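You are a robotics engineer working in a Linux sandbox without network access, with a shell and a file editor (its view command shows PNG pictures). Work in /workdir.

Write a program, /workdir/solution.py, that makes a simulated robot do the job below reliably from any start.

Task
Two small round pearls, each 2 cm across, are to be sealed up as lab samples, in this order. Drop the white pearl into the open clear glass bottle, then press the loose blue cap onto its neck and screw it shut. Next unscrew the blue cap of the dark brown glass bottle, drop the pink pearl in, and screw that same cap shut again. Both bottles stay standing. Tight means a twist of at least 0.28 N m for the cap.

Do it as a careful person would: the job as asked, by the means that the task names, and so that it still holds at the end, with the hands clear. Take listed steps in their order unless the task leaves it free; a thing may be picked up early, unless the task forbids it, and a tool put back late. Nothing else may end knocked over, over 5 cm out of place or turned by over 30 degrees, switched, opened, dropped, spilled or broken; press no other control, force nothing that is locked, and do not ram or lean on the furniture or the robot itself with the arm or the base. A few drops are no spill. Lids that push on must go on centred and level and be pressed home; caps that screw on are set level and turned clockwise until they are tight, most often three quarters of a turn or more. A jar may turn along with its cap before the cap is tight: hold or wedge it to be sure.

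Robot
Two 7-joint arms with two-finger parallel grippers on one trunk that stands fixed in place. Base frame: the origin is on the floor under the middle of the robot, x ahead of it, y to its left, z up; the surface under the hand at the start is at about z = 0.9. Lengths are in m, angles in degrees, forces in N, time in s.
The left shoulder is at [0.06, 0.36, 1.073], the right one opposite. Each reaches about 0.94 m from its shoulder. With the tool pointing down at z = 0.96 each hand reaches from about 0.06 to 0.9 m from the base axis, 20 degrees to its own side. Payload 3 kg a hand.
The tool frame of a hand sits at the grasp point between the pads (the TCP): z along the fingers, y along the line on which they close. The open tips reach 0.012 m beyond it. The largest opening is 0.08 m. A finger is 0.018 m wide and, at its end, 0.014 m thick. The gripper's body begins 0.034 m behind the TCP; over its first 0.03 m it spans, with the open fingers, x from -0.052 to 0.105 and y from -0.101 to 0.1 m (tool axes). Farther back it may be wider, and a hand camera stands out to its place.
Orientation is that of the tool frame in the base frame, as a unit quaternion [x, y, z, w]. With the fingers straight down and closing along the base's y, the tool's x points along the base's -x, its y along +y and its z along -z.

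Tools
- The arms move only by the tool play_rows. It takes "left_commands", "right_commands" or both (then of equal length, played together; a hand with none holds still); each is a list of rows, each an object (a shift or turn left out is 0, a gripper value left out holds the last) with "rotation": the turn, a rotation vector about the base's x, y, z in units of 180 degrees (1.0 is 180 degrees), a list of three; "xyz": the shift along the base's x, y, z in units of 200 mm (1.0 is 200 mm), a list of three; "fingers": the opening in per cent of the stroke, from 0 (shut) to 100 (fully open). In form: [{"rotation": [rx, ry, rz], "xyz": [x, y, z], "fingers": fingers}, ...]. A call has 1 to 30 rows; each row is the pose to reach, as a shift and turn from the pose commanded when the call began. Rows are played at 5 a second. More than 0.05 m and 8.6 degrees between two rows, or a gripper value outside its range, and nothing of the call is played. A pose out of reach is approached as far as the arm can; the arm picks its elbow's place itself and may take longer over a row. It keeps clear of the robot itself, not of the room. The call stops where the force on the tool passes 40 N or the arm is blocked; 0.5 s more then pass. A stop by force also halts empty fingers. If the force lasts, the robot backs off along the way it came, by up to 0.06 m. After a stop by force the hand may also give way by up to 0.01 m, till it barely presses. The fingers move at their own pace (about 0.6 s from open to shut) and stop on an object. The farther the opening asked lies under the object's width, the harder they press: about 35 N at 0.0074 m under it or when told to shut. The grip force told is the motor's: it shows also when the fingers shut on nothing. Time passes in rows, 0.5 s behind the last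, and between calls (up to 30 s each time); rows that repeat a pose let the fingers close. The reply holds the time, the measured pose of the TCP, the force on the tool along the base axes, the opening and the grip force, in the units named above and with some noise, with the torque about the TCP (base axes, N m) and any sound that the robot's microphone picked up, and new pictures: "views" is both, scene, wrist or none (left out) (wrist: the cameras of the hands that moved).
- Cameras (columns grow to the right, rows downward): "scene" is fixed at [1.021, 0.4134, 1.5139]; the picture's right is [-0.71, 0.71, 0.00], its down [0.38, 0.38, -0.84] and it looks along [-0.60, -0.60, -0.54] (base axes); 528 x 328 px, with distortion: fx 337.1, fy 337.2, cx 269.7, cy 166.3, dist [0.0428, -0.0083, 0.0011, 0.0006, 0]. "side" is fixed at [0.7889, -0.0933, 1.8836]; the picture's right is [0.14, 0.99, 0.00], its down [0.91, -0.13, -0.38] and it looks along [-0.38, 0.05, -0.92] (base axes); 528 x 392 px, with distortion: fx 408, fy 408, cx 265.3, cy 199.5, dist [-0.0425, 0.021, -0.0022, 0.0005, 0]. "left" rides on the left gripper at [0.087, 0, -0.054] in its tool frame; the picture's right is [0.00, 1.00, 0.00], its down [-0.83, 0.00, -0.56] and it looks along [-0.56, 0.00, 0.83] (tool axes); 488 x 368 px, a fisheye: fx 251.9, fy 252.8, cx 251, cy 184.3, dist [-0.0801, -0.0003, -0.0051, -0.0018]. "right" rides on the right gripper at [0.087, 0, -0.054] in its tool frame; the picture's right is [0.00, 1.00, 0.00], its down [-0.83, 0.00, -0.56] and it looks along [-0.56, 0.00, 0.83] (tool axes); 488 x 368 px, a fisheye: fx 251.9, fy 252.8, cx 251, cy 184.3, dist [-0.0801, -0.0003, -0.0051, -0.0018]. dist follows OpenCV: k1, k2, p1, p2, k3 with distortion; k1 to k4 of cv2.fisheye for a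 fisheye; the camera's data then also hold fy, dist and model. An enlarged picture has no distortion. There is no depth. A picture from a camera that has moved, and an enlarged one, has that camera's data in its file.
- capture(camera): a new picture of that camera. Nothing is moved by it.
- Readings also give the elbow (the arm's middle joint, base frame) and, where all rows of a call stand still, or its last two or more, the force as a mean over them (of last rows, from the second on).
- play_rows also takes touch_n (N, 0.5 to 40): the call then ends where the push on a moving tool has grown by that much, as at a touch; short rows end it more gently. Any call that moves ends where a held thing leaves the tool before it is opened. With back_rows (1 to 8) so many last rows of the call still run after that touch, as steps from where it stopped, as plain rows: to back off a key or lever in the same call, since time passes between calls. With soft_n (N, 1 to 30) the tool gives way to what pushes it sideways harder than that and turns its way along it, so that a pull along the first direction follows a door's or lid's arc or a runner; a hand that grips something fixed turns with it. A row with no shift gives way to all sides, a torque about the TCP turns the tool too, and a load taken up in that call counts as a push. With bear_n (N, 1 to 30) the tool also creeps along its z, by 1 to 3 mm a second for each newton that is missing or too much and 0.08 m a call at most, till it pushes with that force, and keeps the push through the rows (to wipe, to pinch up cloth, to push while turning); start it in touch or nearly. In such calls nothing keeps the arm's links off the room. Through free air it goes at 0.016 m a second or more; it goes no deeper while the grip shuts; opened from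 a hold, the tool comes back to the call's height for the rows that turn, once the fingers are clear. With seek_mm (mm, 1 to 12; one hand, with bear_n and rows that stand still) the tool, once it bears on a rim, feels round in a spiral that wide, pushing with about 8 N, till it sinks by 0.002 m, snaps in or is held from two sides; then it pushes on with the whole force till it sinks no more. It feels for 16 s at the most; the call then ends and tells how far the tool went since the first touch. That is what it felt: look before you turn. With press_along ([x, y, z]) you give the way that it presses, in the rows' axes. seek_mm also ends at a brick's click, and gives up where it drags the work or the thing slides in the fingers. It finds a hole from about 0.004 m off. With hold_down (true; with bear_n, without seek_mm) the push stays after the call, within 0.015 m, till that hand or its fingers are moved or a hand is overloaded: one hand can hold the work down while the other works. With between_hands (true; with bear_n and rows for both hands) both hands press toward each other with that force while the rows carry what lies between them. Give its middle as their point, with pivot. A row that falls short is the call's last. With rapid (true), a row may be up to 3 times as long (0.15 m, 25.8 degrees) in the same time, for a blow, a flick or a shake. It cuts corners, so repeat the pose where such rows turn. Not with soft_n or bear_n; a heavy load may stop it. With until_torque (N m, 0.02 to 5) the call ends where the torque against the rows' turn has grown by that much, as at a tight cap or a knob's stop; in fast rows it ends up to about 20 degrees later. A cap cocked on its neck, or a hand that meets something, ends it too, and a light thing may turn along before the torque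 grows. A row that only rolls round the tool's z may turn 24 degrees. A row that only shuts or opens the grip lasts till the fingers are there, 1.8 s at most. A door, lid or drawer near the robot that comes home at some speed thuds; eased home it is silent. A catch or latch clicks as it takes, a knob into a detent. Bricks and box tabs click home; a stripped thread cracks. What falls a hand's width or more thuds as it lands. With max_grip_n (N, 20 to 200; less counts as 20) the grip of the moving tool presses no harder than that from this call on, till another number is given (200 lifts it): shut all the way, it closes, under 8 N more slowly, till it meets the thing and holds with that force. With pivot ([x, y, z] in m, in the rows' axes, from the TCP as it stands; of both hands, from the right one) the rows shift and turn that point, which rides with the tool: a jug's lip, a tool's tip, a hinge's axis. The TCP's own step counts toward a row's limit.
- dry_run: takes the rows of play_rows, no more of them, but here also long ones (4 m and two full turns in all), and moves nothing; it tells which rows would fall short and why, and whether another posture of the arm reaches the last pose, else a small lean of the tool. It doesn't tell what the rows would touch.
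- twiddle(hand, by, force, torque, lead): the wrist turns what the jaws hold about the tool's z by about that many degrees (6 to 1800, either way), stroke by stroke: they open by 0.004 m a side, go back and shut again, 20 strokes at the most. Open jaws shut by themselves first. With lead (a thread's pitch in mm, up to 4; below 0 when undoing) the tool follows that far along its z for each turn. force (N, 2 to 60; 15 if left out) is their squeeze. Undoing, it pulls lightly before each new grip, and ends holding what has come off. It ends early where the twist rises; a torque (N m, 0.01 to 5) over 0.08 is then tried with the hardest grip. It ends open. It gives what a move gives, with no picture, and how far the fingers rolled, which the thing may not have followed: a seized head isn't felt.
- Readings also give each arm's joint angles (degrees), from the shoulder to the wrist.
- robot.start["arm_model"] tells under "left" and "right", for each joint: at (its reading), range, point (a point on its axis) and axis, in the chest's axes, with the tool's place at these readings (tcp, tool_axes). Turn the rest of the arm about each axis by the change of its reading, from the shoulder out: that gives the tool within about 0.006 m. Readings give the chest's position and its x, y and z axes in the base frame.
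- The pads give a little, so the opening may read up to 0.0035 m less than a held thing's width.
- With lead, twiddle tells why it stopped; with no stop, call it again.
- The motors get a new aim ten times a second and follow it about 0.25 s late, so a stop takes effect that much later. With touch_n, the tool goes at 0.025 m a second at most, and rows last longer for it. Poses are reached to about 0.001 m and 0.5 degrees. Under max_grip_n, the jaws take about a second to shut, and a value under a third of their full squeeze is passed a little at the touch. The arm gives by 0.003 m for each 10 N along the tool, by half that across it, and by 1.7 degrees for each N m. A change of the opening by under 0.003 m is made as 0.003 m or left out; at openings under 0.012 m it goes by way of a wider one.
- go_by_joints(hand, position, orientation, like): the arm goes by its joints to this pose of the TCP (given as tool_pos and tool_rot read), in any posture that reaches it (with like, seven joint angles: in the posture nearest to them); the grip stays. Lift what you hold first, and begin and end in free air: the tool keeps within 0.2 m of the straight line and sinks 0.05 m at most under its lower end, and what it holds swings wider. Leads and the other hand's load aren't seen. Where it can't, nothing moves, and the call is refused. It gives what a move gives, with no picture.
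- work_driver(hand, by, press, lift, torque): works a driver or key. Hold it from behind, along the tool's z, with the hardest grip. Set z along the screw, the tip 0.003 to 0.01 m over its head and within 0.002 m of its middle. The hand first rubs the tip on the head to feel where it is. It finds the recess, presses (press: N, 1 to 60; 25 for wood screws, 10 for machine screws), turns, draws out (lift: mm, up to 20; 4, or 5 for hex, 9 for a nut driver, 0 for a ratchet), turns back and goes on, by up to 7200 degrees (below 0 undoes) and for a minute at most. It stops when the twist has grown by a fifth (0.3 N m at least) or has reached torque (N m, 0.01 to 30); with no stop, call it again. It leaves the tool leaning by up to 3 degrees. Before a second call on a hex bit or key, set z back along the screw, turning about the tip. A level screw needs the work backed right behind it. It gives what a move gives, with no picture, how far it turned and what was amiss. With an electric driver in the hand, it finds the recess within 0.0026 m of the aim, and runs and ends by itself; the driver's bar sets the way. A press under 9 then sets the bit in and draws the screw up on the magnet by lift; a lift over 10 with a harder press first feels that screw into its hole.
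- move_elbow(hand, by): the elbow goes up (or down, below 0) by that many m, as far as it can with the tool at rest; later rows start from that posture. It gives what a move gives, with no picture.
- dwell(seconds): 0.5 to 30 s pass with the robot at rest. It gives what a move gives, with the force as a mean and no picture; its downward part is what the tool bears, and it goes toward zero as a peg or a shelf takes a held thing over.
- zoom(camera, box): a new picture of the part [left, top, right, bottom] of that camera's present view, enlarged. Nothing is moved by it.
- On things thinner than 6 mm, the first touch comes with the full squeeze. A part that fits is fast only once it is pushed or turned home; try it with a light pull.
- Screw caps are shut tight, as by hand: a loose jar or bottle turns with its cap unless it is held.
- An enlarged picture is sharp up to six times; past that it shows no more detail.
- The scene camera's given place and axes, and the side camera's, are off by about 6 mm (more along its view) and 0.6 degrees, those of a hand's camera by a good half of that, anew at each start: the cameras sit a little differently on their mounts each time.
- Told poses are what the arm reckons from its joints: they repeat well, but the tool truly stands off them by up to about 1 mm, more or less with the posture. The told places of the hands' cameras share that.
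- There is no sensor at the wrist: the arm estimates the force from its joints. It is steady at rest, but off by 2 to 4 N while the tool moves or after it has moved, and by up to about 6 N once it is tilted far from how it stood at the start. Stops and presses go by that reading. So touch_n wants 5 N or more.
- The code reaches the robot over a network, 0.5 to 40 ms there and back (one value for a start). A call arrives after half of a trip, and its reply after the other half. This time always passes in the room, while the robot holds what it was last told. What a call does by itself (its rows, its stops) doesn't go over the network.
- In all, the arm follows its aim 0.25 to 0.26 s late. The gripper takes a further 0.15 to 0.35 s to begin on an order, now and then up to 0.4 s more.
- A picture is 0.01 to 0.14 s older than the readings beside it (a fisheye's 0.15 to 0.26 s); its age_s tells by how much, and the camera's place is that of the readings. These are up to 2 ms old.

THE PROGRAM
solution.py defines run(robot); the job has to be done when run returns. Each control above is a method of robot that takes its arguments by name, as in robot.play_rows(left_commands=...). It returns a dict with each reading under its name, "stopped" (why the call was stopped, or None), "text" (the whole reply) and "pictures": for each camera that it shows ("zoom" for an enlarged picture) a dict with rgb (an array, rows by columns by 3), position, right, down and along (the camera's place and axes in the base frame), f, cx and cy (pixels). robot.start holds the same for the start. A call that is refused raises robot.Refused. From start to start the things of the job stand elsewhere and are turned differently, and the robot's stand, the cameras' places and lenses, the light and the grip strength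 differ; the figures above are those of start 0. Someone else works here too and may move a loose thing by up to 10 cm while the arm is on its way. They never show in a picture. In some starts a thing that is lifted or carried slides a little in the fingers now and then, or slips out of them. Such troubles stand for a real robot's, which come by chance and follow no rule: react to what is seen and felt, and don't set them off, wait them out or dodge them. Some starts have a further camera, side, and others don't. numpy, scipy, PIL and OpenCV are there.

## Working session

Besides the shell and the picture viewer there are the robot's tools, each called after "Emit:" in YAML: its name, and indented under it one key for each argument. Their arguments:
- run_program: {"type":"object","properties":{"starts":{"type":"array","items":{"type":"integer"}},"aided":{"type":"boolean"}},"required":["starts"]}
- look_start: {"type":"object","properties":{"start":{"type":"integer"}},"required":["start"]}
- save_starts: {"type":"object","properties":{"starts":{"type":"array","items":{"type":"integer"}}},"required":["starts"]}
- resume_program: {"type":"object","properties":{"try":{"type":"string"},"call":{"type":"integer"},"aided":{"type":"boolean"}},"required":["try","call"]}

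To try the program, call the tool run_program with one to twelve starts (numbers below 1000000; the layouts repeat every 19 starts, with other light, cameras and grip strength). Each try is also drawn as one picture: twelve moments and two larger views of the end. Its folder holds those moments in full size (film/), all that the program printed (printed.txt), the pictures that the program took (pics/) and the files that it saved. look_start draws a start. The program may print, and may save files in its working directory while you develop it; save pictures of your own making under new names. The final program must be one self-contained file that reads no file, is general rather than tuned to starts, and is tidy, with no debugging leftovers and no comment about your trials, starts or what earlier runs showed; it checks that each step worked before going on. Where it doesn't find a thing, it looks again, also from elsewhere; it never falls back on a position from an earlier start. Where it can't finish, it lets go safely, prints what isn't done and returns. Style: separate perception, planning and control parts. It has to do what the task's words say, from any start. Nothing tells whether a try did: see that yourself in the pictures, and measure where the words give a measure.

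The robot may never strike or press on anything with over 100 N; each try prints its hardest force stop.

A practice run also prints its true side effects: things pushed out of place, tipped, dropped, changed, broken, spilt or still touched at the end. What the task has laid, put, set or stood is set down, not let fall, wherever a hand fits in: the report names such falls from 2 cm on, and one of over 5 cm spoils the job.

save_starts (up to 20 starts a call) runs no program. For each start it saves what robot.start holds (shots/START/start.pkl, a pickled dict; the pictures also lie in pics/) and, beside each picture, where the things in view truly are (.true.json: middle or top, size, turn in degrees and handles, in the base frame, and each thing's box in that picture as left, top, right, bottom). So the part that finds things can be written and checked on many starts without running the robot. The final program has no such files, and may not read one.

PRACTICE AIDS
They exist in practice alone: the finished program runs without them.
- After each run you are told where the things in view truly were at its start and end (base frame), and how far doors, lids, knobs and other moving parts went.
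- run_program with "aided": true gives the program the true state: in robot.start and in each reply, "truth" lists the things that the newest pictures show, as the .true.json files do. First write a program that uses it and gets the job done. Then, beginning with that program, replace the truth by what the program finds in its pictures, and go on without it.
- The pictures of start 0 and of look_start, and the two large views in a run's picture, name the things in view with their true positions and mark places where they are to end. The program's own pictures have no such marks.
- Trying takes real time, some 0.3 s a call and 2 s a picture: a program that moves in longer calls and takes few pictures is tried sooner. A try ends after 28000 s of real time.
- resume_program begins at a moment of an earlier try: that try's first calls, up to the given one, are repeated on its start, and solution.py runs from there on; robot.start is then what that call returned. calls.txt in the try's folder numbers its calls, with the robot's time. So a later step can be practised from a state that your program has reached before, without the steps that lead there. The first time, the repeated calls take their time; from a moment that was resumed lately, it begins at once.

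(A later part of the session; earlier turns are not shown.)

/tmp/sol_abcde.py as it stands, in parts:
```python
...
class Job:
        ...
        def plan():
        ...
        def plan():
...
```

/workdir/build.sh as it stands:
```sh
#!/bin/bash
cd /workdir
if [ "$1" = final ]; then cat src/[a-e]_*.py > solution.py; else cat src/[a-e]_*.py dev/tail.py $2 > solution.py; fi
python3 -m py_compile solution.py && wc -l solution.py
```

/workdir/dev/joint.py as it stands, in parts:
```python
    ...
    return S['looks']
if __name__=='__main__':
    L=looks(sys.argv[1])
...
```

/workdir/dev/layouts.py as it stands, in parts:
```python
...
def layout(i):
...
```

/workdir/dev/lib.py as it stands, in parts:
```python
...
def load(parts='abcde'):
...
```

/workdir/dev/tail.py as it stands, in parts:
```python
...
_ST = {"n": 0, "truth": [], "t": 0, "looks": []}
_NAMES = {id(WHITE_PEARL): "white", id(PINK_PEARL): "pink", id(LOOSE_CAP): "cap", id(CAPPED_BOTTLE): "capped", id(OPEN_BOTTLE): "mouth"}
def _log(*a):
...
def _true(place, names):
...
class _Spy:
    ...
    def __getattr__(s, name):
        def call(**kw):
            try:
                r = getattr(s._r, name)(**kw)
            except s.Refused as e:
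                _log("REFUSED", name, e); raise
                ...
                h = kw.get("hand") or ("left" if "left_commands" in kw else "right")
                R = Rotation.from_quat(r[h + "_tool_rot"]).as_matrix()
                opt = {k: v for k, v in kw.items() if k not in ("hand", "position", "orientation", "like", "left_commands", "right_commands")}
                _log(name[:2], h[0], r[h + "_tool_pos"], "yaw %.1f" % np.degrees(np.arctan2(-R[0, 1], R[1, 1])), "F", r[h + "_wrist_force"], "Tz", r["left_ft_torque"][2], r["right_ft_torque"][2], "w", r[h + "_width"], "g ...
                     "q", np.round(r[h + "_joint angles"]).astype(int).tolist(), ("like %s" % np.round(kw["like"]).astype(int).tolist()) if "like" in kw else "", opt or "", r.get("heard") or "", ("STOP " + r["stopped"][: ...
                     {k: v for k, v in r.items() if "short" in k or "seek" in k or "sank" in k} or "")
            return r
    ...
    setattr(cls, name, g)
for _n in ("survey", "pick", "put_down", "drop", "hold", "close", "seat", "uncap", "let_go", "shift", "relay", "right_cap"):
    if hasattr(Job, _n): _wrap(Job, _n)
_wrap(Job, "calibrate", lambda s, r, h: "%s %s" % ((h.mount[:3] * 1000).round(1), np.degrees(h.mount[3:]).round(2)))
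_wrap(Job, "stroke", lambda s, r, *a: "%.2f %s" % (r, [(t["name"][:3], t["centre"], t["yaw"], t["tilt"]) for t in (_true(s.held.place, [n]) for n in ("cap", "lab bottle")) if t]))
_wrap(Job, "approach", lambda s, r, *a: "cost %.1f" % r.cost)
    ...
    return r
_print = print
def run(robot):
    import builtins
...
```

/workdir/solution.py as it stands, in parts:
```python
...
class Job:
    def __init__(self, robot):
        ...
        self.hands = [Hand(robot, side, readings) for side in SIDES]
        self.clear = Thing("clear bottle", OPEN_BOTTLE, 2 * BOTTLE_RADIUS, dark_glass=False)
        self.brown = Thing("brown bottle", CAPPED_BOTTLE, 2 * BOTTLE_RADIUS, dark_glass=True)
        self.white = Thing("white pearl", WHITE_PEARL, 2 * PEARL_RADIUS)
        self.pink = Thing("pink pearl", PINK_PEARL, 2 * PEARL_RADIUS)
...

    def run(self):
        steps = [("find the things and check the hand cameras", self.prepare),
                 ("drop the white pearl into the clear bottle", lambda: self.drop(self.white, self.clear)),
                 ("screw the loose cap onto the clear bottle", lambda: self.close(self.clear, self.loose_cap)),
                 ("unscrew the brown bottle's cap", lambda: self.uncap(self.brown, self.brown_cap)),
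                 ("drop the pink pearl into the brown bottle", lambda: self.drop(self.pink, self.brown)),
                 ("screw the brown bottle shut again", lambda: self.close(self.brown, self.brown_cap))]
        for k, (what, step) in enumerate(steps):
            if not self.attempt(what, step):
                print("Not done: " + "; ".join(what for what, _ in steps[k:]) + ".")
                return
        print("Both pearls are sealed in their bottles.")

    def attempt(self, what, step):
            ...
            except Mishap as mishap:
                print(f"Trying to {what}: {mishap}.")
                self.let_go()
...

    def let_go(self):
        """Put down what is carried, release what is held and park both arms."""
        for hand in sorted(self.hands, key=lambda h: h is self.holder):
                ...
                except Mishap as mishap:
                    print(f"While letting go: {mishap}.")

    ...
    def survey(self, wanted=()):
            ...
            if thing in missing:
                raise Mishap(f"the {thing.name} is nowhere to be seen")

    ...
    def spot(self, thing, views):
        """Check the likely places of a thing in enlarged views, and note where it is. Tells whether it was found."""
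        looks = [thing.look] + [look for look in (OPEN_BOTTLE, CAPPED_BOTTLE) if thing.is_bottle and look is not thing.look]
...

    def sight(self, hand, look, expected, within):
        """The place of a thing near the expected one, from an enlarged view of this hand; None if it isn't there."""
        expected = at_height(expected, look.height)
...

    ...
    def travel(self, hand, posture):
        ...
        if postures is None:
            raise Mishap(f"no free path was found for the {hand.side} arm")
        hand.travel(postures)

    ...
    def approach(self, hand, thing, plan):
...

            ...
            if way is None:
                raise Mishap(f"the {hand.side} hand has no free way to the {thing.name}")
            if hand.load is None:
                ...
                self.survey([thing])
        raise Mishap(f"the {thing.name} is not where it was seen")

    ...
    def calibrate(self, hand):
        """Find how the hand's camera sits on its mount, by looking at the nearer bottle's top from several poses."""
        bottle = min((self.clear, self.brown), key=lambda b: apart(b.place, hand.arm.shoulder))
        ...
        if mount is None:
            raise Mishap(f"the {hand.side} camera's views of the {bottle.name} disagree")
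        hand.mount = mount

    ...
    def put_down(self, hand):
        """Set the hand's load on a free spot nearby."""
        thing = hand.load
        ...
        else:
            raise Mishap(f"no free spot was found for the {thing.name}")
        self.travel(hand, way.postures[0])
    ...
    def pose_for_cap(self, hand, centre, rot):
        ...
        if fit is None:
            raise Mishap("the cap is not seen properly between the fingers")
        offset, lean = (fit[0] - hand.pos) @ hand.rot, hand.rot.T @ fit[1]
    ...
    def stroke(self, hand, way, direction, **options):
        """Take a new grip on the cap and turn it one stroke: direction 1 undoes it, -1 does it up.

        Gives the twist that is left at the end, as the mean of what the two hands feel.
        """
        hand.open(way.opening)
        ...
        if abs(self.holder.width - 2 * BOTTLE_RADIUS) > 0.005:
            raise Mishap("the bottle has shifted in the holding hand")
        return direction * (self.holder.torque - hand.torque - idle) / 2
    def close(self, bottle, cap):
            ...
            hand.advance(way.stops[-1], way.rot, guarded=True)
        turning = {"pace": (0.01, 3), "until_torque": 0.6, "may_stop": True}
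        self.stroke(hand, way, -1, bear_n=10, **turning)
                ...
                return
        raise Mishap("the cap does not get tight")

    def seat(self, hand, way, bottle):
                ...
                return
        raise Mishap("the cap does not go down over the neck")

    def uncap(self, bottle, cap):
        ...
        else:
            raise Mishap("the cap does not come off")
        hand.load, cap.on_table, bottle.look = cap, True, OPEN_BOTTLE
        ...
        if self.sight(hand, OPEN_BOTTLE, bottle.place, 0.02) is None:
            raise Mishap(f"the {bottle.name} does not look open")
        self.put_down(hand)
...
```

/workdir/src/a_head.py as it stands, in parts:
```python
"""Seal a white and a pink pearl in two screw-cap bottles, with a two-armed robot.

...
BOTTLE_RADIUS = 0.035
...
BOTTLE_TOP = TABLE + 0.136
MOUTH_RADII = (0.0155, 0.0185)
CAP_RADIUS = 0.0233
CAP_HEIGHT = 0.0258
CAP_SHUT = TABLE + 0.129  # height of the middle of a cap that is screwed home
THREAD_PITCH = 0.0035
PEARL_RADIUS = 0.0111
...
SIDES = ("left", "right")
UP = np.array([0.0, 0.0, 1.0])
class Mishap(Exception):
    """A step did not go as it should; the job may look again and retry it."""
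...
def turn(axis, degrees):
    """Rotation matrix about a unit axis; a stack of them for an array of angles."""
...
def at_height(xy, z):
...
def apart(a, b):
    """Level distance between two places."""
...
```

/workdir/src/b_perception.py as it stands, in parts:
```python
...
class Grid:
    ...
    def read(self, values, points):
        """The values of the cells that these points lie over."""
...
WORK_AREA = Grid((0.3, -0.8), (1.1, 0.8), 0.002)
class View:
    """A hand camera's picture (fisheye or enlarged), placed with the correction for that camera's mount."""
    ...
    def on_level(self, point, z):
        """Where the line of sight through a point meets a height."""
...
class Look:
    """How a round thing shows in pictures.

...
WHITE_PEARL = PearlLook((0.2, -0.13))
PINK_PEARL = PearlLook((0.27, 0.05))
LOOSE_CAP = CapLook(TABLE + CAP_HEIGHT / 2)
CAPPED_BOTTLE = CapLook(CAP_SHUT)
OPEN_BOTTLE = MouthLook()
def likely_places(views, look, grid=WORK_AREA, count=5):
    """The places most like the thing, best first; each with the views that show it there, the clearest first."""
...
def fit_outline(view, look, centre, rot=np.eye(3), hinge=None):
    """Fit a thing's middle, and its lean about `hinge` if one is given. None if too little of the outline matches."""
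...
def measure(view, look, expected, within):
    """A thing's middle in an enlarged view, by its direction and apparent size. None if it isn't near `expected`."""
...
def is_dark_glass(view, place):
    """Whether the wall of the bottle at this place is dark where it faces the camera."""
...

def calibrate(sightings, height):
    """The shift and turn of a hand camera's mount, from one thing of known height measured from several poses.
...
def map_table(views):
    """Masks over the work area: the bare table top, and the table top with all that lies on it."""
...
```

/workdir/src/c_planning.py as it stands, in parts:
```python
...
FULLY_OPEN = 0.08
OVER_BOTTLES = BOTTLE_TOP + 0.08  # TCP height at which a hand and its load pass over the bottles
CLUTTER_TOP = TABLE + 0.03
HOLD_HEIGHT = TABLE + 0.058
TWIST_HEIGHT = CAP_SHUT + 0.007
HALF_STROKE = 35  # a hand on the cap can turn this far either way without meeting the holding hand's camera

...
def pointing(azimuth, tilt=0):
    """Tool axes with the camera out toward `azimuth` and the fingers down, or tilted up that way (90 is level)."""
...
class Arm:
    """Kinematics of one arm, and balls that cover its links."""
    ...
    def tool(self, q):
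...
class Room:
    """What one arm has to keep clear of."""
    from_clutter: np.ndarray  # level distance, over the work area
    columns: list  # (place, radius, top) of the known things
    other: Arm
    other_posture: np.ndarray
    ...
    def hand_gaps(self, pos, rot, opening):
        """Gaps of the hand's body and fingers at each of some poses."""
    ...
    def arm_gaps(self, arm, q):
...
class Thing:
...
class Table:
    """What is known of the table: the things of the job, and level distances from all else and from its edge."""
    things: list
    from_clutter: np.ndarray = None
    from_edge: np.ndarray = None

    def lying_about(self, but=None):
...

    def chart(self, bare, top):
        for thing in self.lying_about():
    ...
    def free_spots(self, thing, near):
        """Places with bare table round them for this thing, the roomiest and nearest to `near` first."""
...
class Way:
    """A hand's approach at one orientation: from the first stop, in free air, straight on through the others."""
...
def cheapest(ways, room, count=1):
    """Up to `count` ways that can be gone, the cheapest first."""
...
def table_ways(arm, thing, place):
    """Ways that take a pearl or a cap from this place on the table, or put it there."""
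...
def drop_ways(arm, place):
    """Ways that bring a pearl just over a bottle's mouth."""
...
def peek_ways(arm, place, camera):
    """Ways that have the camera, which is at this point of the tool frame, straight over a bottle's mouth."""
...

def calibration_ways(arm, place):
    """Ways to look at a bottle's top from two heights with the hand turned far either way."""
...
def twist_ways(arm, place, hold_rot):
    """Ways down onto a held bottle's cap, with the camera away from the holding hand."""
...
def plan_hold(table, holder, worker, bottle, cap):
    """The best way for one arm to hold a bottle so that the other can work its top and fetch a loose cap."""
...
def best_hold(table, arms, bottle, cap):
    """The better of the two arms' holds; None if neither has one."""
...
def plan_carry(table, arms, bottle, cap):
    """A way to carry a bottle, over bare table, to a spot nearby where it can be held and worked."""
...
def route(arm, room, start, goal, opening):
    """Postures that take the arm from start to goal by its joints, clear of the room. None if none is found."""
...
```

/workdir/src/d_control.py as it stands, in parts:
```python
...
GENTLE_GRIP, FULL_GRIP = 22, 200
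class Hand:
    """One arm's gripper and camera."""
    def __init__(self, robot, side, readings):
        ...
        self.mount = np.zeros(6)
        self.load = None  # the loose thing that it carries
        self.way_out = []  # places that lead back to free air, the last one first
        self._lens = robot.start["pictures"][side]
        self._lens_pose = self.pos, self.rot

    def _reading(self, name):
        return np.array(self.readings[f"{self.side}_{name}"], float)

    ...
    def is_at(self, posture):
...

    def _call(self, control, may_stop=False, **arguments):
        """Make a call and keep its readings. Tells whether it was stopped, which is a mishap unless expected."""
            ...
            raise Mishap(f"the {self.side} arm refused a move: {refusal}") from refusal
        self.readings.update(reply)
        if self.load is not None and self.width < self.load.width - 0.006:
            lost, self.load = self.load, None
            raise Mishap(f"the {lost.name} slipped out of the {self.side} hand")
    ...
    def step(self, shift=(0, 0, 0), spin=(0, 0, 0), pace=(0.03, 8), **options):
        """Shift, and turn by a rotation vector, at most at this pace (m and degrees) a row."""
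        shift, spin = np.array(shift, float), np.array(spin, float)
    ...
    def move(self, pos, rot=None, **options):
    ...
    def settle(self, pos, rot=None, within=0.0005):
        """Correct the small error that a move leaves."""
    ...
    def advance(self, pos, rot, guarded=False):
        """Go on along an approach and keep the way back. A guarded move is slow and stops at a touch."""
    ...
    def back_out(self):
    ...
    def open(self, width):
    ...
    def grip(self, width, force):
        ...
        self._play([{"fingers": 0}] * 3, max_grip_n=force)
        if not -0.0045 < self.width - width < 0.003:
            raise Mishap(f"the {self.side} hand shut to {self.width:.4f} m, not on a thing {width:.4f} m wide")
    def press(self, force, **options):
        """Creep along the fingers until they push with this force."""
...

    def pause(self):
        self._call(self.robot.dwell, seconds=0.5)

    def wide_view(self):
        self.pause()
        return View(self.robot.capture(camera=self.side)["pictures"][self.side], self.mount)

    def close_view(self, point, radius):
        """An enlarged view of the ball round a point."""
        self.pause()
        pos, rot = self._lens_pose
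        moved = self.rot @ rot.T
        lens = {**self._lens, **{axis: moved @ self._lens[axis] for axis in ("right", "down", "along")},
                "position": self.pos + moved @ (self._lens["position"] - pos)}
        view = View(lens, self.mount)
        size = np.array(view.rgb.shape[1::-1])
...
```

```bash
cd /workdir && python3 - <<'E'
def sub(f,a,b):
    s=open(f).read(); assert s.count(a)==1,(f,a,s.count(a)); open(f,'w').write(s.replace(a,b))
D='src/d_control.py';C='src/c_planning.py'
sub(C,'''    from_clutter: np.ndarray = None
    from_edge: np.ndarray = None
''','''    from_clutter: np.ndarray
    from_edge: np.ndarray
''')
sub(D,'''        self.load = None  # the loose thing that it carries
        self.way_out = []  # places that lead back to free air, the last one first
        self._lens = robot.start["pictures"][side]
        self._lens_pose = self.pos, self.rot
''','''        self.load = None  # the loose thing that it carries
        self.way_out = []  # places that lead back to free air, the last one first
        self._steady = False
        self._lens = robot.start["pictures"][side]
        self._lens_axes = {axis: self._lens[axis] @ self.rot for axis in ("right", "down", "along")}
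        self.camera = (self._lens["position"] - self.pos) @ self.rot  # in the tool frame
''')
sub(D,'''        self.readings.update(reply)
''','''        self.readings.update(reply)
        self._steady = False
''')
sub(D,'''    def pause(self):
        self._call(self.robot.dwell, seconds=0.5)
''','''    def pause(self):
        """Wait till the readings are steady and the camera has caught up with the last move."""
        if not self._steady:
            self._call(self.robot.dwell, seconds=0.5)
        self._steady = True
''')
sub(D,'''        pos, rot = self._lens_pose
        moved = self.rot @ rot.T
        lens = {**self._lens, **{axis: moved @ self._lens[axis] for axis in ("right", "down", "along")},
                "position": self.pos + moved @ (self._lens["position"] - pos)}
''','''        lens = {**self._lens, **{name: self.rot @ axis for name, axis in self._lens_axes.items()},
                "position": self.pos + self.rot @ self.camera}
''')
sub(D,'''        if not -0.0045 < self.width - width < 0.003:''','''        if not -0.005 < self.width - width < 0.0035:''')
sub(D,'self.width < self.load.width - 0.006','self.width < self.load.width - 0.008')
sub('src/b_perception.py','''def calibrate(sightings''','''def lies_inside(view, look, place):
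    """Whether a pearl shows on a bottle's floor, in a view from straight over its mouth."""
    return True


def calibrate(sightings''')
E
cat > src/e_job.py <<'E'


# ------------------------------------------------------------------------------------------------- the job

ATTEMPTS = 6
TIGHT_TWIST = 0.45  # as the arms read it; less their error, that is still above the 0.28 N m asked for
CARRY_LIFT = 0.005


class Job:
    def __init__(self, robot):
        readings = dict(robot.start)
        self.hands = [Hand(robot, side, readings) for side in SIDES]
        self.arms = [hand.arm for hand in self.hands]
        self.clear = Thing("clear bottle", OPEN_BOTTLE, 2 * BOTTLE_RADIUS, dark_glass=False)
        self.brown = Thing("brown bottle", CAPPED_BOTTLE, 2 * BOTTLE_RADIUS, dark_glass=True)
        self.cap = Thing("cap", LOOSE_CAP, 2 * CAP_RADIUS)  # whichever cap is off its bottle
        self.white = Thing("white pearl", WHITE_PEARL, 2 * PEARL_RADIUS)
        self.pink = Thing("pink pearl", PINK_PEARL, 2 * PEARL_RADIUS)
        uncharted = np.zeros(WORK_AREA.xy.shape[:2])
        self.table = Table([self.clear, self.brown, self.cap, self.white, self.pink], uncharted, uncharted)
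        self.holder = None  # the hand that holds a bottle

    def steps(self):
        return [("find the things and check the hand cameras", self.prepare),
                ("drop the white pearl into the clear bottle", lambda: self.drop(self.white, self.clear)),
                ("screw the loose cap onto the clear bottle", lambda: self.close(self.clear)),
                ("unscrew the brown bottle's cap", lambda: self.uncap(self.brown)),
                ("drop the pink pearl into the brown bottle", lambda: self.drop(self.pink, self.brown)),
                ("screw the brown bottle shut again", lambda: self.close(self.brown))]

    def run(self):
        self.let_go()
        steps = self.steps()
        for k, (what, step) in enumerate(steps):
            if not self.attempt(what, step):
                print("Not done: " + "; ".join(what for what, _ in steps[k:]) + ".")
                return
        print("Both pearls are sealed in their bottles.")

    def attempt(self, what, step):
        for _ in range(ATTEMPTS):
            try:
                step()
                return True
            except Mishap as mishap:
                print(f"Trying to {what}: {mishap}.")
            finally:
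                self.let_go()
        return False

    def let_go(self):
        """Put down what is carried, release what is held and park both arms."""
        for hand in sorted(self.hands, key=lambda h: h is self.holder):
            for _ in range(3):
                try:
                    self.withdraw(hand)
                    break
                except Mishap as mishap:
                    print(f"While letting go: {mishap}.")

    def withdraw(self, hand):
        if hand.load is not None:
            hand.back_out()
            self.put_down(hand)
        if hand is self.holder:
            hand.open(FULLY_OPEN)
            self.holder = None
        elif hand.way_out:
            hand.open(min(max(hand.width + 0.012, 0.04), FULLY_OPEN))
        hand.back_out()
        hand.open(FULLY_OPEN)
        self.travel(hand, hand.arm.rest)

    # Keeping track of the things

    def survey(self, *wanted):
        """Look over the table from the parked hands, and search for wanted things that don't show from there."""
        views = {hand.wide_view(): hand for hand in self.hands}
        missing = [thing for thing in self.table.things if thing.on_table and not self.spot(thing, views)]
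        self.table.chart(*map_table(views))
        for thing in wanted:
            if thing in missing:
                self.search(thing)

    def search(self, thing):
        """Look for a thing from where the hands are, and then from other places."""
        free = [hand for hand in self.hands if hand is not self.holder]
        if self.spot(thing, {hand.wide_view(): hand for hand in free}):
            return
        for k, hand in product(range(len(LOOKOUTS)), free):
            way = self.best_way(hand, [lookout_way(hand.arm, *LOOKOUTS[k])]) if hand.load is None else None
            if way is not None:
                self.travel(hand, way.postures[0])
                found = self.spot(thing, {hand.wide_view(): hand})
                self.travel(hand, hand.arm.rest)
                if found:
                    return
        raise Mishap(f"the {thing.name} is nowhere to be seen")

    def spot(self, thing, views):
        """Check the likely places of a thing in enlarged views, and note where it is. Tells whether it was found."""
        looks = sorted((OPEN_BOTTLE, CAPPED_BOTTLE), key=lambda look: look is not thing.look)
        for look in looks if thing.is_bottle else [thing.look]:
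            likely = likely_places(list(views), look)
            if thing.place is not None:
                likely.sort(key=lambda candidate: apart(candidate[0], thing.place) > 0.02)
            for place, clearest in likely:
                if self.table.is_taken(place, but=thing):
                    continue
                for view in clearest:
                    if thing.is_bottle and is_dark_glass(view, place) != thing.dark_glass:
                        continue
                    found = self.sight(views[view], look, place)
                    if found is not None:
                        thing.look, thing.place = look, found
                        return True
        return False

    def sight(self, hand, look, expected):
        """The place of a thing near the expected one, from an enlarged view of this hand; None if it isn't there."""
        view, centre = self.inspect(hand, look, expected)
        return None if centre is None else view.on_level(centre, look.height)[:2]

    def inspect(self, hand, look, expected):
        expected = at_height(expected, look.height)
        view = hand.close_view(expected, look.size + 0.025)
        return view, measure(view, look, expected, 0.02)

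    # Getting there

    def partner(self, hand):
        return self.hands[1 - self.hands.index(hand)]

    def hand_of(self, way):
        return self.hands[self.arms.index(way.arm)]

    def room(self, hand, but=None):
        other = self.partner(hand)
        return self.table.room(other.arm, other.joints, but)

    def best_way(self, hand, ways, thing=None):
        return next(iter(cheapest(ways, self.room(hand, but=thing))), None)

    def travel(self, hand, posture):
        if hand.is_at(posture):
            return
        postures = route(hand.arm, self.room(hand), hand.joints, posture, FULLY_OPEN)
        if postures is None:
            raise Mishap(f"no free path was found for the {hand.side} arm")
        hand.travel(postures)

    def approach(self, hand, thing, plan, way=None):
        """Take a hand to the second stop of a planned way, looking at the thing from both stops.

        If the thing isn't where it was, it is sought and the way planned anew. Gives the way, moved onto the thing.
        """
        for _ in range(3):
            way, planned = way or plan(), thing.place
            if way is None:
                raise Mishap(f"the {hand.side} hand has no free way to the {thing.name}")
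            if hand.load is None:
                hand.open(way.opening)
            self.travel(hand, way.postures[0])
            seen = self.sight(hand, thing.look, planned)
            if seen is not None and apart(seen, planned) < 0.012:
                hand.advance(way.stops[1] + at_height(seen - planned, 0), way.rot)
                hidden_by_load = hand.load is self.cap
                seen = seen if hidden_by_load else self.sight(hand, thing.look, seen)
            if seen is not None:
                thing.place = seen
                if apart(seen, planned) < 0.012:
                    return replace(way, stops=way.stops + at_height(seen - planned, 0))
            hand.back_out()
            if seen is None:
                self.search(thing)
            way = None
        raise Mishap(f"the {thing.name} is not where it was seen")

    # Handling the things

    def calibrate(self, hand):
        """Find how the hand's camera sits on its mount, by looking at the nearer bottle's top from several poses."""
        bottle = min((self.clear, self.brown), key=lambda b: apart(b.place, hand.arm.shoulder))
        way = self.approach(hand, bottle, lambda: self.best_way(hand, calibration_ways(hand.arm, bottle.place)))
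        sightings = []
        for stop, side in ((1, -1), (2, -1), (2, 1), (1, 1)):
            hand.move(way.stops[stop], turn(UP, side * way.swing) @ way.rot)
            sightings.append(self.inspect(hand, bottle.look, bottle.place))
            if sightings[-1][1] is None:
                raise Mishap(f"the {bottle.name} is not where it was seen")
        mount = calibrate(sightings, bottle.look.height)
        if mount is None:
            raise Mishap(f"the {hand.side} camera's views of the {bottle.name} disagree")
        hand.mount = mount
        self.withdraw(hand)

    def pick(self, hand, thing):
        way = self.approach(hand, thing, lambda: self.best_way(hand, table_ways(hand.arm, thing, thing.place), thing))
        hand.advance(way.stops[-1], way.rot, guarded=True)
        hand.settle(way.stops[-1], way.rot, within=0.0008)
        hand.grip(thing.width, FULL_GRIP if thing is self.cap else GENTLE_GRIP)
        hand.load, thing.place = thing, None
        hand.back_out()

    def put_down(self, hand):
        """Set the hand's load on a free spot nearby."""
        thing = hand.load
        for spot in self.table.free_spots(thing, hand.pos)[:60]:
            if way := self.best_way(hand, table_ways(hand.arm, thing, spot)):
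                break
        else:
            raise Mishap(f"no free spot was found for the {thing.name}")
        self.travel(hand, way.postures[0])
        hand.advance(way.stops[1], way.rot)
        pos, rot = way.stops[-1], way.rot
        if thing is self.cap:
            pos, rot = self.pose_for_cap(hand, at_height(spot, LOOSE_CAP.height), rot)
        hand.advance(pos + 0.004 * UP, rot, guarded=True)
        hand.move(pos - 0.002 * UP, rot, pace=(0.001, 4), touch_n=7, may_stop=True)
        hand.open(way.opening)
        thing.place = spot
        hand.back_out()

    def pose_for_cap(self, hand, centre, rot):
        """The pose near orientation `rot` that has the carried cap level at `centre`, however it sits in the grip."""
        expected = hand.pos + 0.005 * hand.rot[:, 2]
        view = hand.close_view(expected, LOOSE_CAP.size + 0.012)
        fit = fit_outline(view, LOOSE_CAP, expected, hand.rot, hinge=hand.rot[:, 1])
        if fit is None:
            raise Mishap("the cap is not seen properly between the fingers")
        offset, lean = (fit[0] - hand.pos) @ hand.rot, hand.rot.T @ fit[1]
        rot = rot @ lean.T
        return centre - rot @ offset, rot

    def carry(self, bottle):
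        """Move a bottle a short way, barely off the table, to where there is room to hold it."""
        way = plan_carry(self.table, self.arms, bottle, self.cap)
        if way is None:
            raise Mishap(f"there is no room to hold the {bottle.name}")
        hand = self.hand_of(way)
        way = self.approach(hand, bottle, lambda: None, way)
        top, spot = way.stops[-2:]
        hand.advance(top, way.rot, guarded=True)
        hand.settle(top, way.rot, within=0.0008)
        hand.grip(2 * (CAP_RADIUS if bottle.look is CAPPED_BOTTLE else MOUTH_RADII[1]), FULL_GRIP)
        try:
            hand.move(top + CARRY_LIFT * UP, way.rot, pace=(0.002, 4))
            hand.move(spot + CARRY_LIFT * UP, way.rot, pace=(0.005, 4), touch_n=12)
        finally:
            bottle.place = hand.pos[:2]
            hand.way_out = [at_height(hand.pos, OVER_BOTTLES)]
            hand.move(at_height(hand.pos, top[2] - 0.001), pace=(0.001, 4), touch_n=7, may_stop=True)
        self.withdraw(hand)

    def hold(self, bottle):
        """Take a bottle round its body with one hand. Gives the other hand, which can then work its cap."""
        way = best_hold(self.table, self.arms, bottle, self.cap)
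        if way is None:
            self.carry(bottle)
            self.survey(bottle)
            way = best_hold(self.table, self.arms, bottle, self.cap)
        if way is None:
            raise Mishap(f"there is no room to hold the {bottle.name}")
        hand = self.hand_of(way)
        worker = self.partner(hand)
        way = self.approach(hand, bottle, lambda: plan_hold(self.table, hand.arm, worker.arm, bottle, self.cap), way)
        self.holder = hand
        for stop in way.stops[2:]:
            hand.advance(stop, way.rot, guarded=True)
        hand.settle(way.stops[-1], way.rot, within=0.0008)
        hand.grip(bottle.width, FULL_GRIP)
        return worker

    def reach_top(self, hand, bottle):
        return self.approach(hand, bottle, lambda: self.best_way(
            hand, twist_ways(hand.arm, bottle.place, self.holder.rot), bottle))

    def seat(self, hand, way, bottle):
        """Press the carried cap onto the held bottle's neck, and let go of it there."""
        on_rim, rot = self.pose_for_cap(hand, at_height(bottle.place, BOTTLE_TOP + CAP_HEIGHT / 2), way.rot)
        hand.advance(on_rim + 0.006 * UP, rot)
        hand.settle(on_rim + 0.006 * UP, rot, within=0.0004)
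        for options in ({}, {"seek_mm": 5}):
            hand.press(12, **options)
            if hand.pos[2] < on_rim[2] - 0.009:
                hand.open(way.opening)
                self.cap.on_table, bottle.look = False, CAPPED_BOTTLE
                return
        raise Mishap("the cap does not go down over the neck")

    def stroke(self, hand, way, direction, **options):
        """Take a new grip on the cap and turn it one stroke: direction 1 undoes it, -1 does it up.

        Gives the twist that is left at the end, as the mean of what the two hands feel.
        """
        hand.open(way.opening)
        start = turn(UP, -direction * HALF_STROKE) @ way.rot
        hand.move(way.stops[-1], start)
        hand.settle(way.stops[-1], start, within=0.0008)
        idle = self.holder.torque - hand.torque
        hand.grip(2 * CAP_RADIUS, FULL_GRIP)
        angle = 2 * HALF_STROKE * direction
        hand.step(THREAD_PITCH * angle / 360 * UP, angle * UP, **options)
        hand.pause()
        if abs(self.holder.width - 2 * BOTTLE_RADIUS) > 0.005:
            raise Mishap("the bottle has shifted in the holding hand")
        return direction * (self.holder.torque - hand.torque - idle) / 2

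    def tighten(self, hand, way):
        turning = {"pace": (0.01, 3.5), "until_torque": 0.6, "may_stop": True}
        self.stroke(hand, way, -1, bear_n=10, **turning)
        if not any(self.stroke(hand, way, -1, **turning) > TIGHT_TWIST for _ in range(14)):
            raise Mishap("the cap does not get tight")

    def take_off(self, hand, way, bottle):
        """Unscrew the held bottle's cap and put it on the table."""
        for strokes in (8, 3, 3):
            for _ in range(strokes):
                self.stroke(hand, way, 1)
            still_on = hand.step(0.022 * UP, pace=(0.002, 8), touch_n=9, may_stop=True)
            if not still_on:
                break
            hand.move(way.stops[-1])
        else:
            raise Mishap("the cap does not come off")
        hand.load, bottle.look = self.cap, OPEN_BOTTLE
        self.cap.on_table, self.cap.place = True, None
        hand.back_out()
        if self.sight(hand, OPEN_BOTTLE, bottle.place) is None:
            raise Mishap(f"the {bottle.name} does not look open")
        self.put_down(hand)

    def peek(self, hand, pearl, bottle):
        """Whether the pearl is seen through the bottle's mouth."""
        way = self.best_way(hand, peek_ways(hand.arm, bottle.place, hand.camera))
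        if way is None:
            return False
        self.travel(hand, way.postures[0])
        view = hand.close_view(bottle.centre, bottle.look.size)
        return lies_inside(view, pearl.look, bottle.place)

    # The steps

    def prepare(self):
        self.survey(*self.table.things)
        for hand in self.hands:
            if not hand.mount.any():
                self.calibrate(hand)

    def drop(self, pearl, bottle):
        self.survey(pearl, bottle)
        hand = min(self.hands, key=lambda h: max(apart(thing.place, h.arm.shoulder) for thing in (pearl, bottle)))
        self.pick(hand, pearl)
        way = self.approach(hand, bottle, lambda: self.best_way(hand, drop_ways(hand.arm, bottle.place), bottle))
        hand.advance(way.stops[-1], way.rot, guarded=True)
        hand.open(way.opening)
        hand.back_out()
        if not self.peek(hand, pearl, bottle):
            raise Mishap(f"the {pearl.name} is not seen in the {bottle.name}")
        pearl.on_table = False

    def close(self, bottle):
        self.survey(bottle)
        self.cap.on_table = bottle.look is OPEN_BOTTLE
        if self.cap.on_table and self.cap.place is None:
            self.search(self.cap)
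        hand = self.hold(bottle)
        if self.cap.on_table:
            self.pick(hand, self.cap)
        way = self.reach_top(hand, bottle)
        if self.cap.on_table:
            self.seat(hand, way, bottle)
        else:
            hand.advance(way.stops[-1], way.rot, guarded=True)
        self.tighten(hand, way)
        hand.open(way.opening)
        hand.back_out()
        centre = self.inspect(hand, CAPPED_BOTTLE, bottle.place)[1]
        if centre is None:
            raise Mishap(f"the {bottle.name} does not look shut")
        if centre[2] > CAP_SHUT + 0.003:
            hand.advance(way.stops[-1], way.rot, guarded=True)
            self.take_off(hand, way, bottle)
            raise Mishap("the cap jammed before it was home")

    def uncap(self, bottle):
        self.survey(bottle)
        if bottle.look is CAPPED_BOTTLE:
            self.cap.on_table = False
            hand = self.hold(bottle)
            way = self.reach_top(hand, bottle)
            hand.advance(way.stops[-1], way.rot, guarded=True)
            self.take_off(hand, way, bottle)
        self.cap.on_table = True


def run(robot):
    Job(robot).run()
E
python3 - <<'E'
def sub(f,a,b):
    s=open(f).read(); assert s.count(a)==1,(f,a,s.count(a)); open(f,'w').write(s.replace(a,b))
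C='/workdir/src/c_planning.py'
sub(C,'''    def chart(self, bare, top):''','''    def is_taken(self, place, but):
        """Whether a bottle other than this thing is known to stand at a place."""
        return any(thing.is_bottle and apart(thing.place, place) < BOTTLE_RADIUS for thing in self.lying_about(but))

    def chart(self, bare, top):''')
sub(C,'''def calibration_ways(''','''def lookout_way(arm, ahead, inward, azimuth):
    pos = arm.shoulder + (ahead, -inward * np.sign(arm.shoulder[1]), 0.17)
    return Way(arm, pointing(azimuth), np.array([pos, pos + 0.001 * UP]), FULLY_OPEN)


def calibration_ways(''')
sub(C,'''HALF_STROKE = 35''','''LOOKOUTS = ((0.5, 0.25, 180), (0.62, 0.1, 110), (0.62, 0.1, 250))  # ahead of a shoulder, inward of it, camera's side
HALF_STROKE = 35''')
T='/workdir/dev/tail.py'
sub(T,'''("survey", "pick", "put_down", "drop", "hold", "close", "seat", "uncap", "let_go", "shift", "relay", "right_cap")''','''("survey", "search", "pick", "put_down", "drop", "hold", "close", "seat", "uncap", "let_go", "carry", "peek", "take_off", "right_cap")''')
sub(T,'''for t in (_true(s.held.place, [n]) for''','''for t in (_true(a[0].pos, [n]) for''')
sub(T,'''_print = print
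''','''_inside = lies_inside
def lies_inside(view, look, place):
    r = _inside(view, look, place)
    _ST["looks"].append(dict(call=_ST["n"], picture=view.picture, origin=view.origin, axes=view.axes, look="inside_" + _NAMES[id(look)], expected=place, found=r, truth=_true(place, ["coin pearl"])))
    _log("inside", r, _ST["looks"][-1]["truth"])
    return r
_print = print
''')
E
cat > dev/fake.py <<'E'
import pickle,time,numpy as np,sys
from scipy.spatial.transform import Rotation
from lib import load
from layouts import layout
S=load()
class Robot:
    class Refused(Exception): pass
    def __init__(s,i):
        s.start=pickle.load(open(f'/workdir/shots/{i}/start.pkl','rb'))
        s.A={h:S.Arm(s.start,h) for h in S.SIDES}; s.q={h:s.A[h].at.copy() for h in S.SIDES}; s.w={h:0.08 for h in S.SIDES}; s.calls=0
    def reply(s):
        s.calls+=1
        r={'stopped':None}
        for h in S.SIDES:
            p,R=s.A[h].tool(s.q[h])
            r.update({h+'_tool_pos':p[0],h+'_tool_rot':Rotation.from_matrix(R[0]).as_quat(),h+'_joint angles':s.q[h],h+'_width':s.w[h],h+'_ft_torque':[0,0,0]})
        return r
    def dwell(s,seconds): return s.reply()
    def go_by_joints(s,hand,position,orientation,like): s.q[hand]=np.array(like); return s.reply()
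    def play_rows(s,left_commands=None,right_commands=None,**kw):
        h='left' if left_commands else 'right'; A=s.A[h]
        p,R=A.tool(s.q[h]);p,R=p[0],R[0]
        for row in left_commands or right_commands:
            if row.get('fingers'): s.w[h]=row['fingers']*0.0008
            P=p+0.2*np.array(row.get('xyz',[0,0,0]));RR=Rotation.from_rotvec(np.pi*np.array(row.get('rotation',[0,0,0]))).as_matrix()@R
            for it in range(6):
                Q=s.q[h]+np.vstack([np.zeros(7),np.eye(7)*0.01]);a,b=A.tool(Q)
                J=np.c_[(a[1:]-a[0]),Rotation.from_matrix(b[1:]@b[0].T).as_rotvec()].T/0.01
                e=np.r_[P-a[0],Rotation.from_matrix(RR@b[0].T).as_rotvec()]
                if np.abs(e).max()<1e-5: break
                s.q[h]=np.clip(s.q[h]+np.clip(np.linalg.pinv(J)@e,-15,15),A.low,A.high)
        return s.reply()
class Job(S.Job):
    def __init__(s,robot,L):
        super().__init__(robot); s.L=L; s.r=robot; s.notes=[]
        true={s.clear:L['clear'],s.brown:L['brown'],s.white:L['white'],s.pink:L['pink'],s.cap:L['cap']}
        for h in s.hands:
            def grip(width,force,h=h): robot.w[h.side]=width; h._steady=False; h.pause()
            h.grip=grip
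            h.press=lambda f,h=h,**k:h.step((0,0,-0.021))
            h.close_view=lambda *a:None
        L0=layout(L['i'])
        for t,n in zip(s.table.things,('clear','brown','cap','white','pink')): t.place=L0[n]
        s.table.chart(*S.map_table([S.View(robot.start['pictures'][c],np.zeros(6)) for c in S.SIDES]))
        for t,p in true.items(): t.place=p
    def survey(s,*wanted): pass
    def sight(s,hand,look,expected): return np.array(expected[:2])
    def inspect(s,hand,look,expected): return None,S.at_height(expected,look.height)
    def pose_for_cap(s,hand,centre,rot): return centre+0.005*S.UP,rot
    def calibrate(s,hand):
        b=min((s.clear,s.brown),key=lambda b:S.apart(b.place,hand.arm.shoulder))
        s.approach(hand,b,lambda:s.best_way(hand,S.calibration_ways(hand.arm,b.place),None)); s.withdraw(hand)
    def carry(s,b):
        p=b.place;t=time.time();super().carry(b);s.notes.append('CARRY %s %s->%s (%.0fs)'%(b.name[:5],p.round(2),b.place.round(2),time.time()-t))
    def stroke(s,hand,way,direction,**k):
        for sg in(1,-1): hand.move(way.stops[-1],S.turn(S.UP,sg*35)@way.rot); hand.settle(way.stops[-1])
        s.r.w[hand.side]=0.047
        return 1
    def approach(s,hand,thing,plan,way=None):
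        t=time.time();w=super().approach(hand,thing,plan,way)
        z=w.rot[:,2];az=np.degrees(np.arctan2(-w.rot[0,1],w.rot[1,1]));tilt=np.degrees(np.arccos(np.clip(-z[2],-1,1)))
        g=s.room(hand,thing);hg=g.hand_gaps(w.stops[-2:],w.rot,w.opening).min(0);ag=g.arm_gaps(hand.arm,w.postures).min(0)
        if tilt>10 or w.cost>6: s.notes.append('%s:%s az%d t%d c%.1f'%(hand.side[0],thing.name[:5],az,tilt,w.cost)+(' h%.0f a%.0f/%.0f'%(1000*min(hg[1],hg[5]),*(1000*ag[:2])) if tilt>80 else ''))
        return w
S.lies_inside=lambda *a:True
def shaken(i,rng):
    L=dict(layout(i),i=i)
    W={'clear':.035,'brown':.035,'white':.01,'pink':.01,'cap':.024}
    n=rng.choice(list(W),p=[.3,.3,.1,.15,.15])
    while True:
        a=rng.uniform(0,6.3);p=L[n]+rng.uniform(.04,.1)*np.array([np.cos(a),np.sin(a)])
        if 0.5+W[n]<p[0]<0.88 and all(np.linalg.norm(p-L[m])>W[n]+W[m]+0.02 for m in W if m!=n): break
    L[n]=p;return L,'%s->%s'%(n,p.round(2))
if __name__=='__main__':
    S.ATTEMPTS=1
    for i in map(int,sys.argv[1:]):
        L,note=(dict(layout(i),i=i),'') if i<19 else shaken(i%19,np.random.default_rng(i))
        r=Robot(i%76);L['i']=i%76%19 if i<76 else i%19;j=Job(r,L);t=time.time();print('==',i,i%19,note,end=' ');j.run();print('  ',' | '.join(j.notes),'t %.0f'%(time.time()-t),flush=True)
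E
./build.sh && cd dev && (python3 fake.py 1 5 7 > /tmp/f1.txt &  python3 fake.py 18 11 16 > /tmp/f2.txt; wait); cat /tmp/f1.txt /tmp/f2.txt | cut -c1-420
```

```text
1455 solution.py
== 1 1  Trying to unscrew the brown bottle's cap: no free spot was found for the cap.
While letting go: no free spot was found for the cap.
While letting go: no free spot was found for the cap.
While letting go: no free spot was found for the cap.
Not done: unscrew the brown bottle's cap; drop the pink pearl into the brown bottle; screw the brown bottle shut again.
   l:clear az-30 t0 c12.5 | CARRY clear [0.66 0.09]->[ 0.63 -0.02] (21s) | l:clear az-165 t85 c9.5 h26 a16/68 | l:brown az70 t85 c6.1 h42 a16/116 t 48
== 5 5  Both pearls are sealed in their bottles.
   l:clear az-175 t85 c9.5 h107 a16/212 | l:brown az0 t0 c10.6 | CARRY brown [0.75 0.04]->[0.69 0.07] (16s) | l:brown az115 t85 c7.5 h34 a16/114 | l:brown az115 t85 c10.6 h34 a16/114 t 39
== 7 7  Both pearls are sealed in their bottles.
   l:clear az180 t85 c14.0 h3 a16/87 | r:brown az-175 t85 c7.1 h23 a16/120 | r:brown az-165 t85 c11.6 h7 a16/96 t 27
== 18 18  Both pearls are sealed in their bottles.
   r:clear az75 t0 c13.2 | CARRY clear [ 0.74 -0.03]->[ 0.66 -0.08] (57s) | l:clear az-175 t85 c9.5 h21 a16/105 | r:brown az-175 t85 c6.6 h29 a16/120 | r:brown az-175 t85 c8.6 h29 a16/120 t 84
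== 11 11  Both pearls are sealed in their bottles.
   l:clear az-160 t85 c12.7 h6 a15/44 | l:brown az125 t85 c6.8 h18 a16/104 | l:brown az125 t85 c9.6 h18 a16/104 t 24
== 16 16  Both pearls are sealed in their bottles.
   l:clear az115 t85 c9.8 h59 a16/125 | r:brown az-125 t85 c8.4 h7 a16/58 | l:pink  az60 t0 c6.2 | r:brown az-125 t85 c12.2 h7 a16/58 t 25
```

```bash
cd /workdir && python3 - <<'E'
def sub(f,a,b):
    s=open(f).read(); assert s.count(a)==1,(f,a,s.count(a)); open(f,'w').write(s.replace(a,b))
E_='src/e_job.py'
sub(E_,'''        for spot in self.table.free_spots(thing, hand.pos)[:60]:
            if way := self.best_way(hand, table_ways(hand.arm, thing, spot)):
                break
        else:
            raise Mishap(f"no free spot was found for the {thing.name}")
''','''        spots = [spot for spot in self.table.free_spots(thing, hand.pos) if apart(spot, hand.arm.shoulder) < EASY_REACH]
        for spot in spots[:60]:
            if way := self.best_way(hand, table_ways(hand.arm, thing, spot)):
                break
        else:
            raise Mishap(f"no free spot was found for the {thing.name}")
''')
sub('src/c_planning.py','HOLD_HEIGHT = ','EASY_REACH = 0.72  # level distance from a shoulder\nHOLD_HEIGHT = ')
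E
./build.sh && cd dev && python3 fake.py 1
```

```text
1457 solution.py
== 1 1  Both pearls are sealed in their bottles.
   l:clear az-30 t0 c12.5 | CARRY clear [0.66 0.09]->[ 0.63 -0.02] (22s) | l:clear az-165 t85 c9.5 h26 a16/68 | l:brown az70 t85 c6.1 h42 a16/116 | l:brown az70 t85 c8.0 h42 a16/116 t 50
```

Emit:
run_program:
  starts: [1,3]
  aided: true

```text
start 1: the program ran to its end; ended at 736 s after 455 calls; force stops 0; side effects: none; picture: runs/015_start1/film.png
truly, at the start (base frame, m): coin pearl middle [0.552, -0.287, 0.906], turned -86.0 degrees; lab bottle top [0.658, 0.087, 0.905], turned -159.0 degrees; lab bottle middle [0.658, 0.087, 0.968], turned -159.0 degrees; lab bottle middle [0.544, 0.147, 0.968], turned -94.0 degrees; coin pearl middle [0.745, 0.06, 0.906], turned -13.0 degrees; lab bottle top [0.544, 0.147, 0.905], turned -94.0 degrees; cap middle [0.544, 0.147, 1.029], turned -94.0 degrees
truly, at the end (base frame, m): coin pearl middle [0.614, -0.025, 0.911], turned -103.0 degrees; lab bottle top [0.627, -0.024, 0.905], turned -164.0 degrees; lab bottle middle [0.627, -0.024, 0.968], turned -164.0 degrees; lab bottle middle [0.544, 0.147, 0.968], turned -94.0 degrees; coin pearl middle [0.745, 0.06, 0.906], turned -13.0 degrees; lab bottle top [0.544, 0.147, 0.905], turned -94.0 degrees; cap middle [0.544, 0.147, 1.029], turned -94.0 degrees
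truly, parts that move: flat-nose pliers moving handle turns from 0 (shut) to 30 (open) degrees: 5 at the start, 5 to 5 on the way, 5 at the end; round-nose pliers moving handle turns from 0 (shut) to 30 (open) degrees: 5 at the start, 5 to 5 on the way, 5 at the end
Trying to screw the loose cap onto the clear bottle: the cap slipped out of the right hand.
Trying to screw the loose cap onto the clear bottle: the cap does not go down over the neck.
Trying to screw the loose cap onto the clear bottle: the cap does not go down over the neck.
Trying to screw the loose cap onto the clear bottle: the cap does not go down over the neck.
Trying to screw the loose cap onto the clear bottle: the cap does not go down over the neck.
Trying to screw the loose cap onto the clear bottle: the cap does not go down over the neck.
Not done: screw the loose cap onto the clear bottle; unscrew the brown bottle's cap; drop the pink pearl into the brown bottle; screw the brown bottle shut again.
calls 455 robot time 735.6 real 1689

start 3: the program ran to its end; ended at 331 s after 275 calls; force stops 0; side effects: none; picture: runs/015_start3/film.png
truly, at the start (base frame, m): coin pearl middle [0.605, -0.115, 0.906], turned 147.0 degrees; lab bottle top [0.569, -0.324, 0.905], turned 48.0 degrees; lab bottle middle [0.569, -0.324, 0.968], turned 48.0 degrees; lab bottle middle [0.625, 0.354, 0.968], turned -88.0 degrees; coin pearl middle [0.651, 0.25, 0.906], turned 90.0 degrees; lab bottle top [0.625, 0.354, 0.905], turned -88.0 degrees; cap middle [0.625, 0.354, 1.029], turned -88.0 degrees; cap middle [0.71, -0.22, 0.913], turned 90.0 degrees
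truly, at the end (base frame, m): coin pearl middle [0.565, -0.411, 0.911], turned 141.0 degrees; lab bottle top [0.565, -0.398, 0.905], turned 27.0 degrees; lab bottle middle [0.565, -0.398, 0.968], turned 27.0 degrees; lab bottle middle [0.625, 0.354, 0.968], turned -88.0 degrees; coin pearl middle [0.651, 0.25, 0.906], turned 90.0 degrees; cap middle [0.565, -0.398, 1.029], turned 66.0 degrees; dice keyring middle [0.826, -0.372, 0.909], turned 83.0 degrees; swivel clasp middle [0.829, -0.434, 0.903], turned 84.0 degrees; resin bear keyring middle [0.832, -0.31, 0.915], turned 83.0 degrees; flower charm middle [0.829, -0.496, 0.904], turned 89.0 degrees; resin pendant middle [0.84, -0.19, 0.902], turned 90.0 degrees; star charm middle [0.829, -0.558, 0.904], turned 99.0 degrees
truly, parts that move: round-nose pliers moving handle turns from 0 (shut) to 30 (open) degrees: 5 at the start, 5 to 5 on the way, 5 at the end; flat-nose pliers moving handle turns from 0 (shut) to 30 (open) degrees: 5 at the start, 5 to 5 on the way, 5 at the end
Trying to find the things and check the hand cameras: the clear bottle is not where it was seen.
Trying to screw the loose cap onto the clear bottle: no free path was found for the left arm.
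Trying to screw the loose cap onto the clear bottle: the cap does not get tight.
While letting go: no free path was found for the left arm.
While letting go: no free path was found for the left arm.
While letting go: no free path was found for the left arm.
Trying to screw the loose cap onto the clear bottle: there is no room to hold the clear bottle.
While letting go: no free path was found for the left arm.
While letting go: no free path was found for the left arm.
While letting go: no free path was found for the left arm.
Trying to screw the loose cap onto the clear bottle: there is no room to hold the clear bottle.
While letting go: no free path was found for the left arm.
While letting go: no free path was found for the left arm.
While letting go: no free path was found for the left arm.
Trying to screw the loose cap onto the clear bottle: there is no room to hold the clear bottle.
While letting go: no free path was found for the left arm.
While letting go: no free path was found for the left arm.
While letting go: no free path was found for the left arm.
Trying to screw the loose cap onto the clear bottle: there is no room to hold the clear bottle.
While letting go: no free path was found for the left arm.
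While letting go: no free path was found for the left arm.
While letting go: no free path was found for the left arm.
Not done: screw the loose cap onto the clear bottle; unscrew the brown bottle's cap; drop the pink pearl into the brown bottle; screw the brown bottle shut again.
calls 275 robot time 322.8 real 789
```

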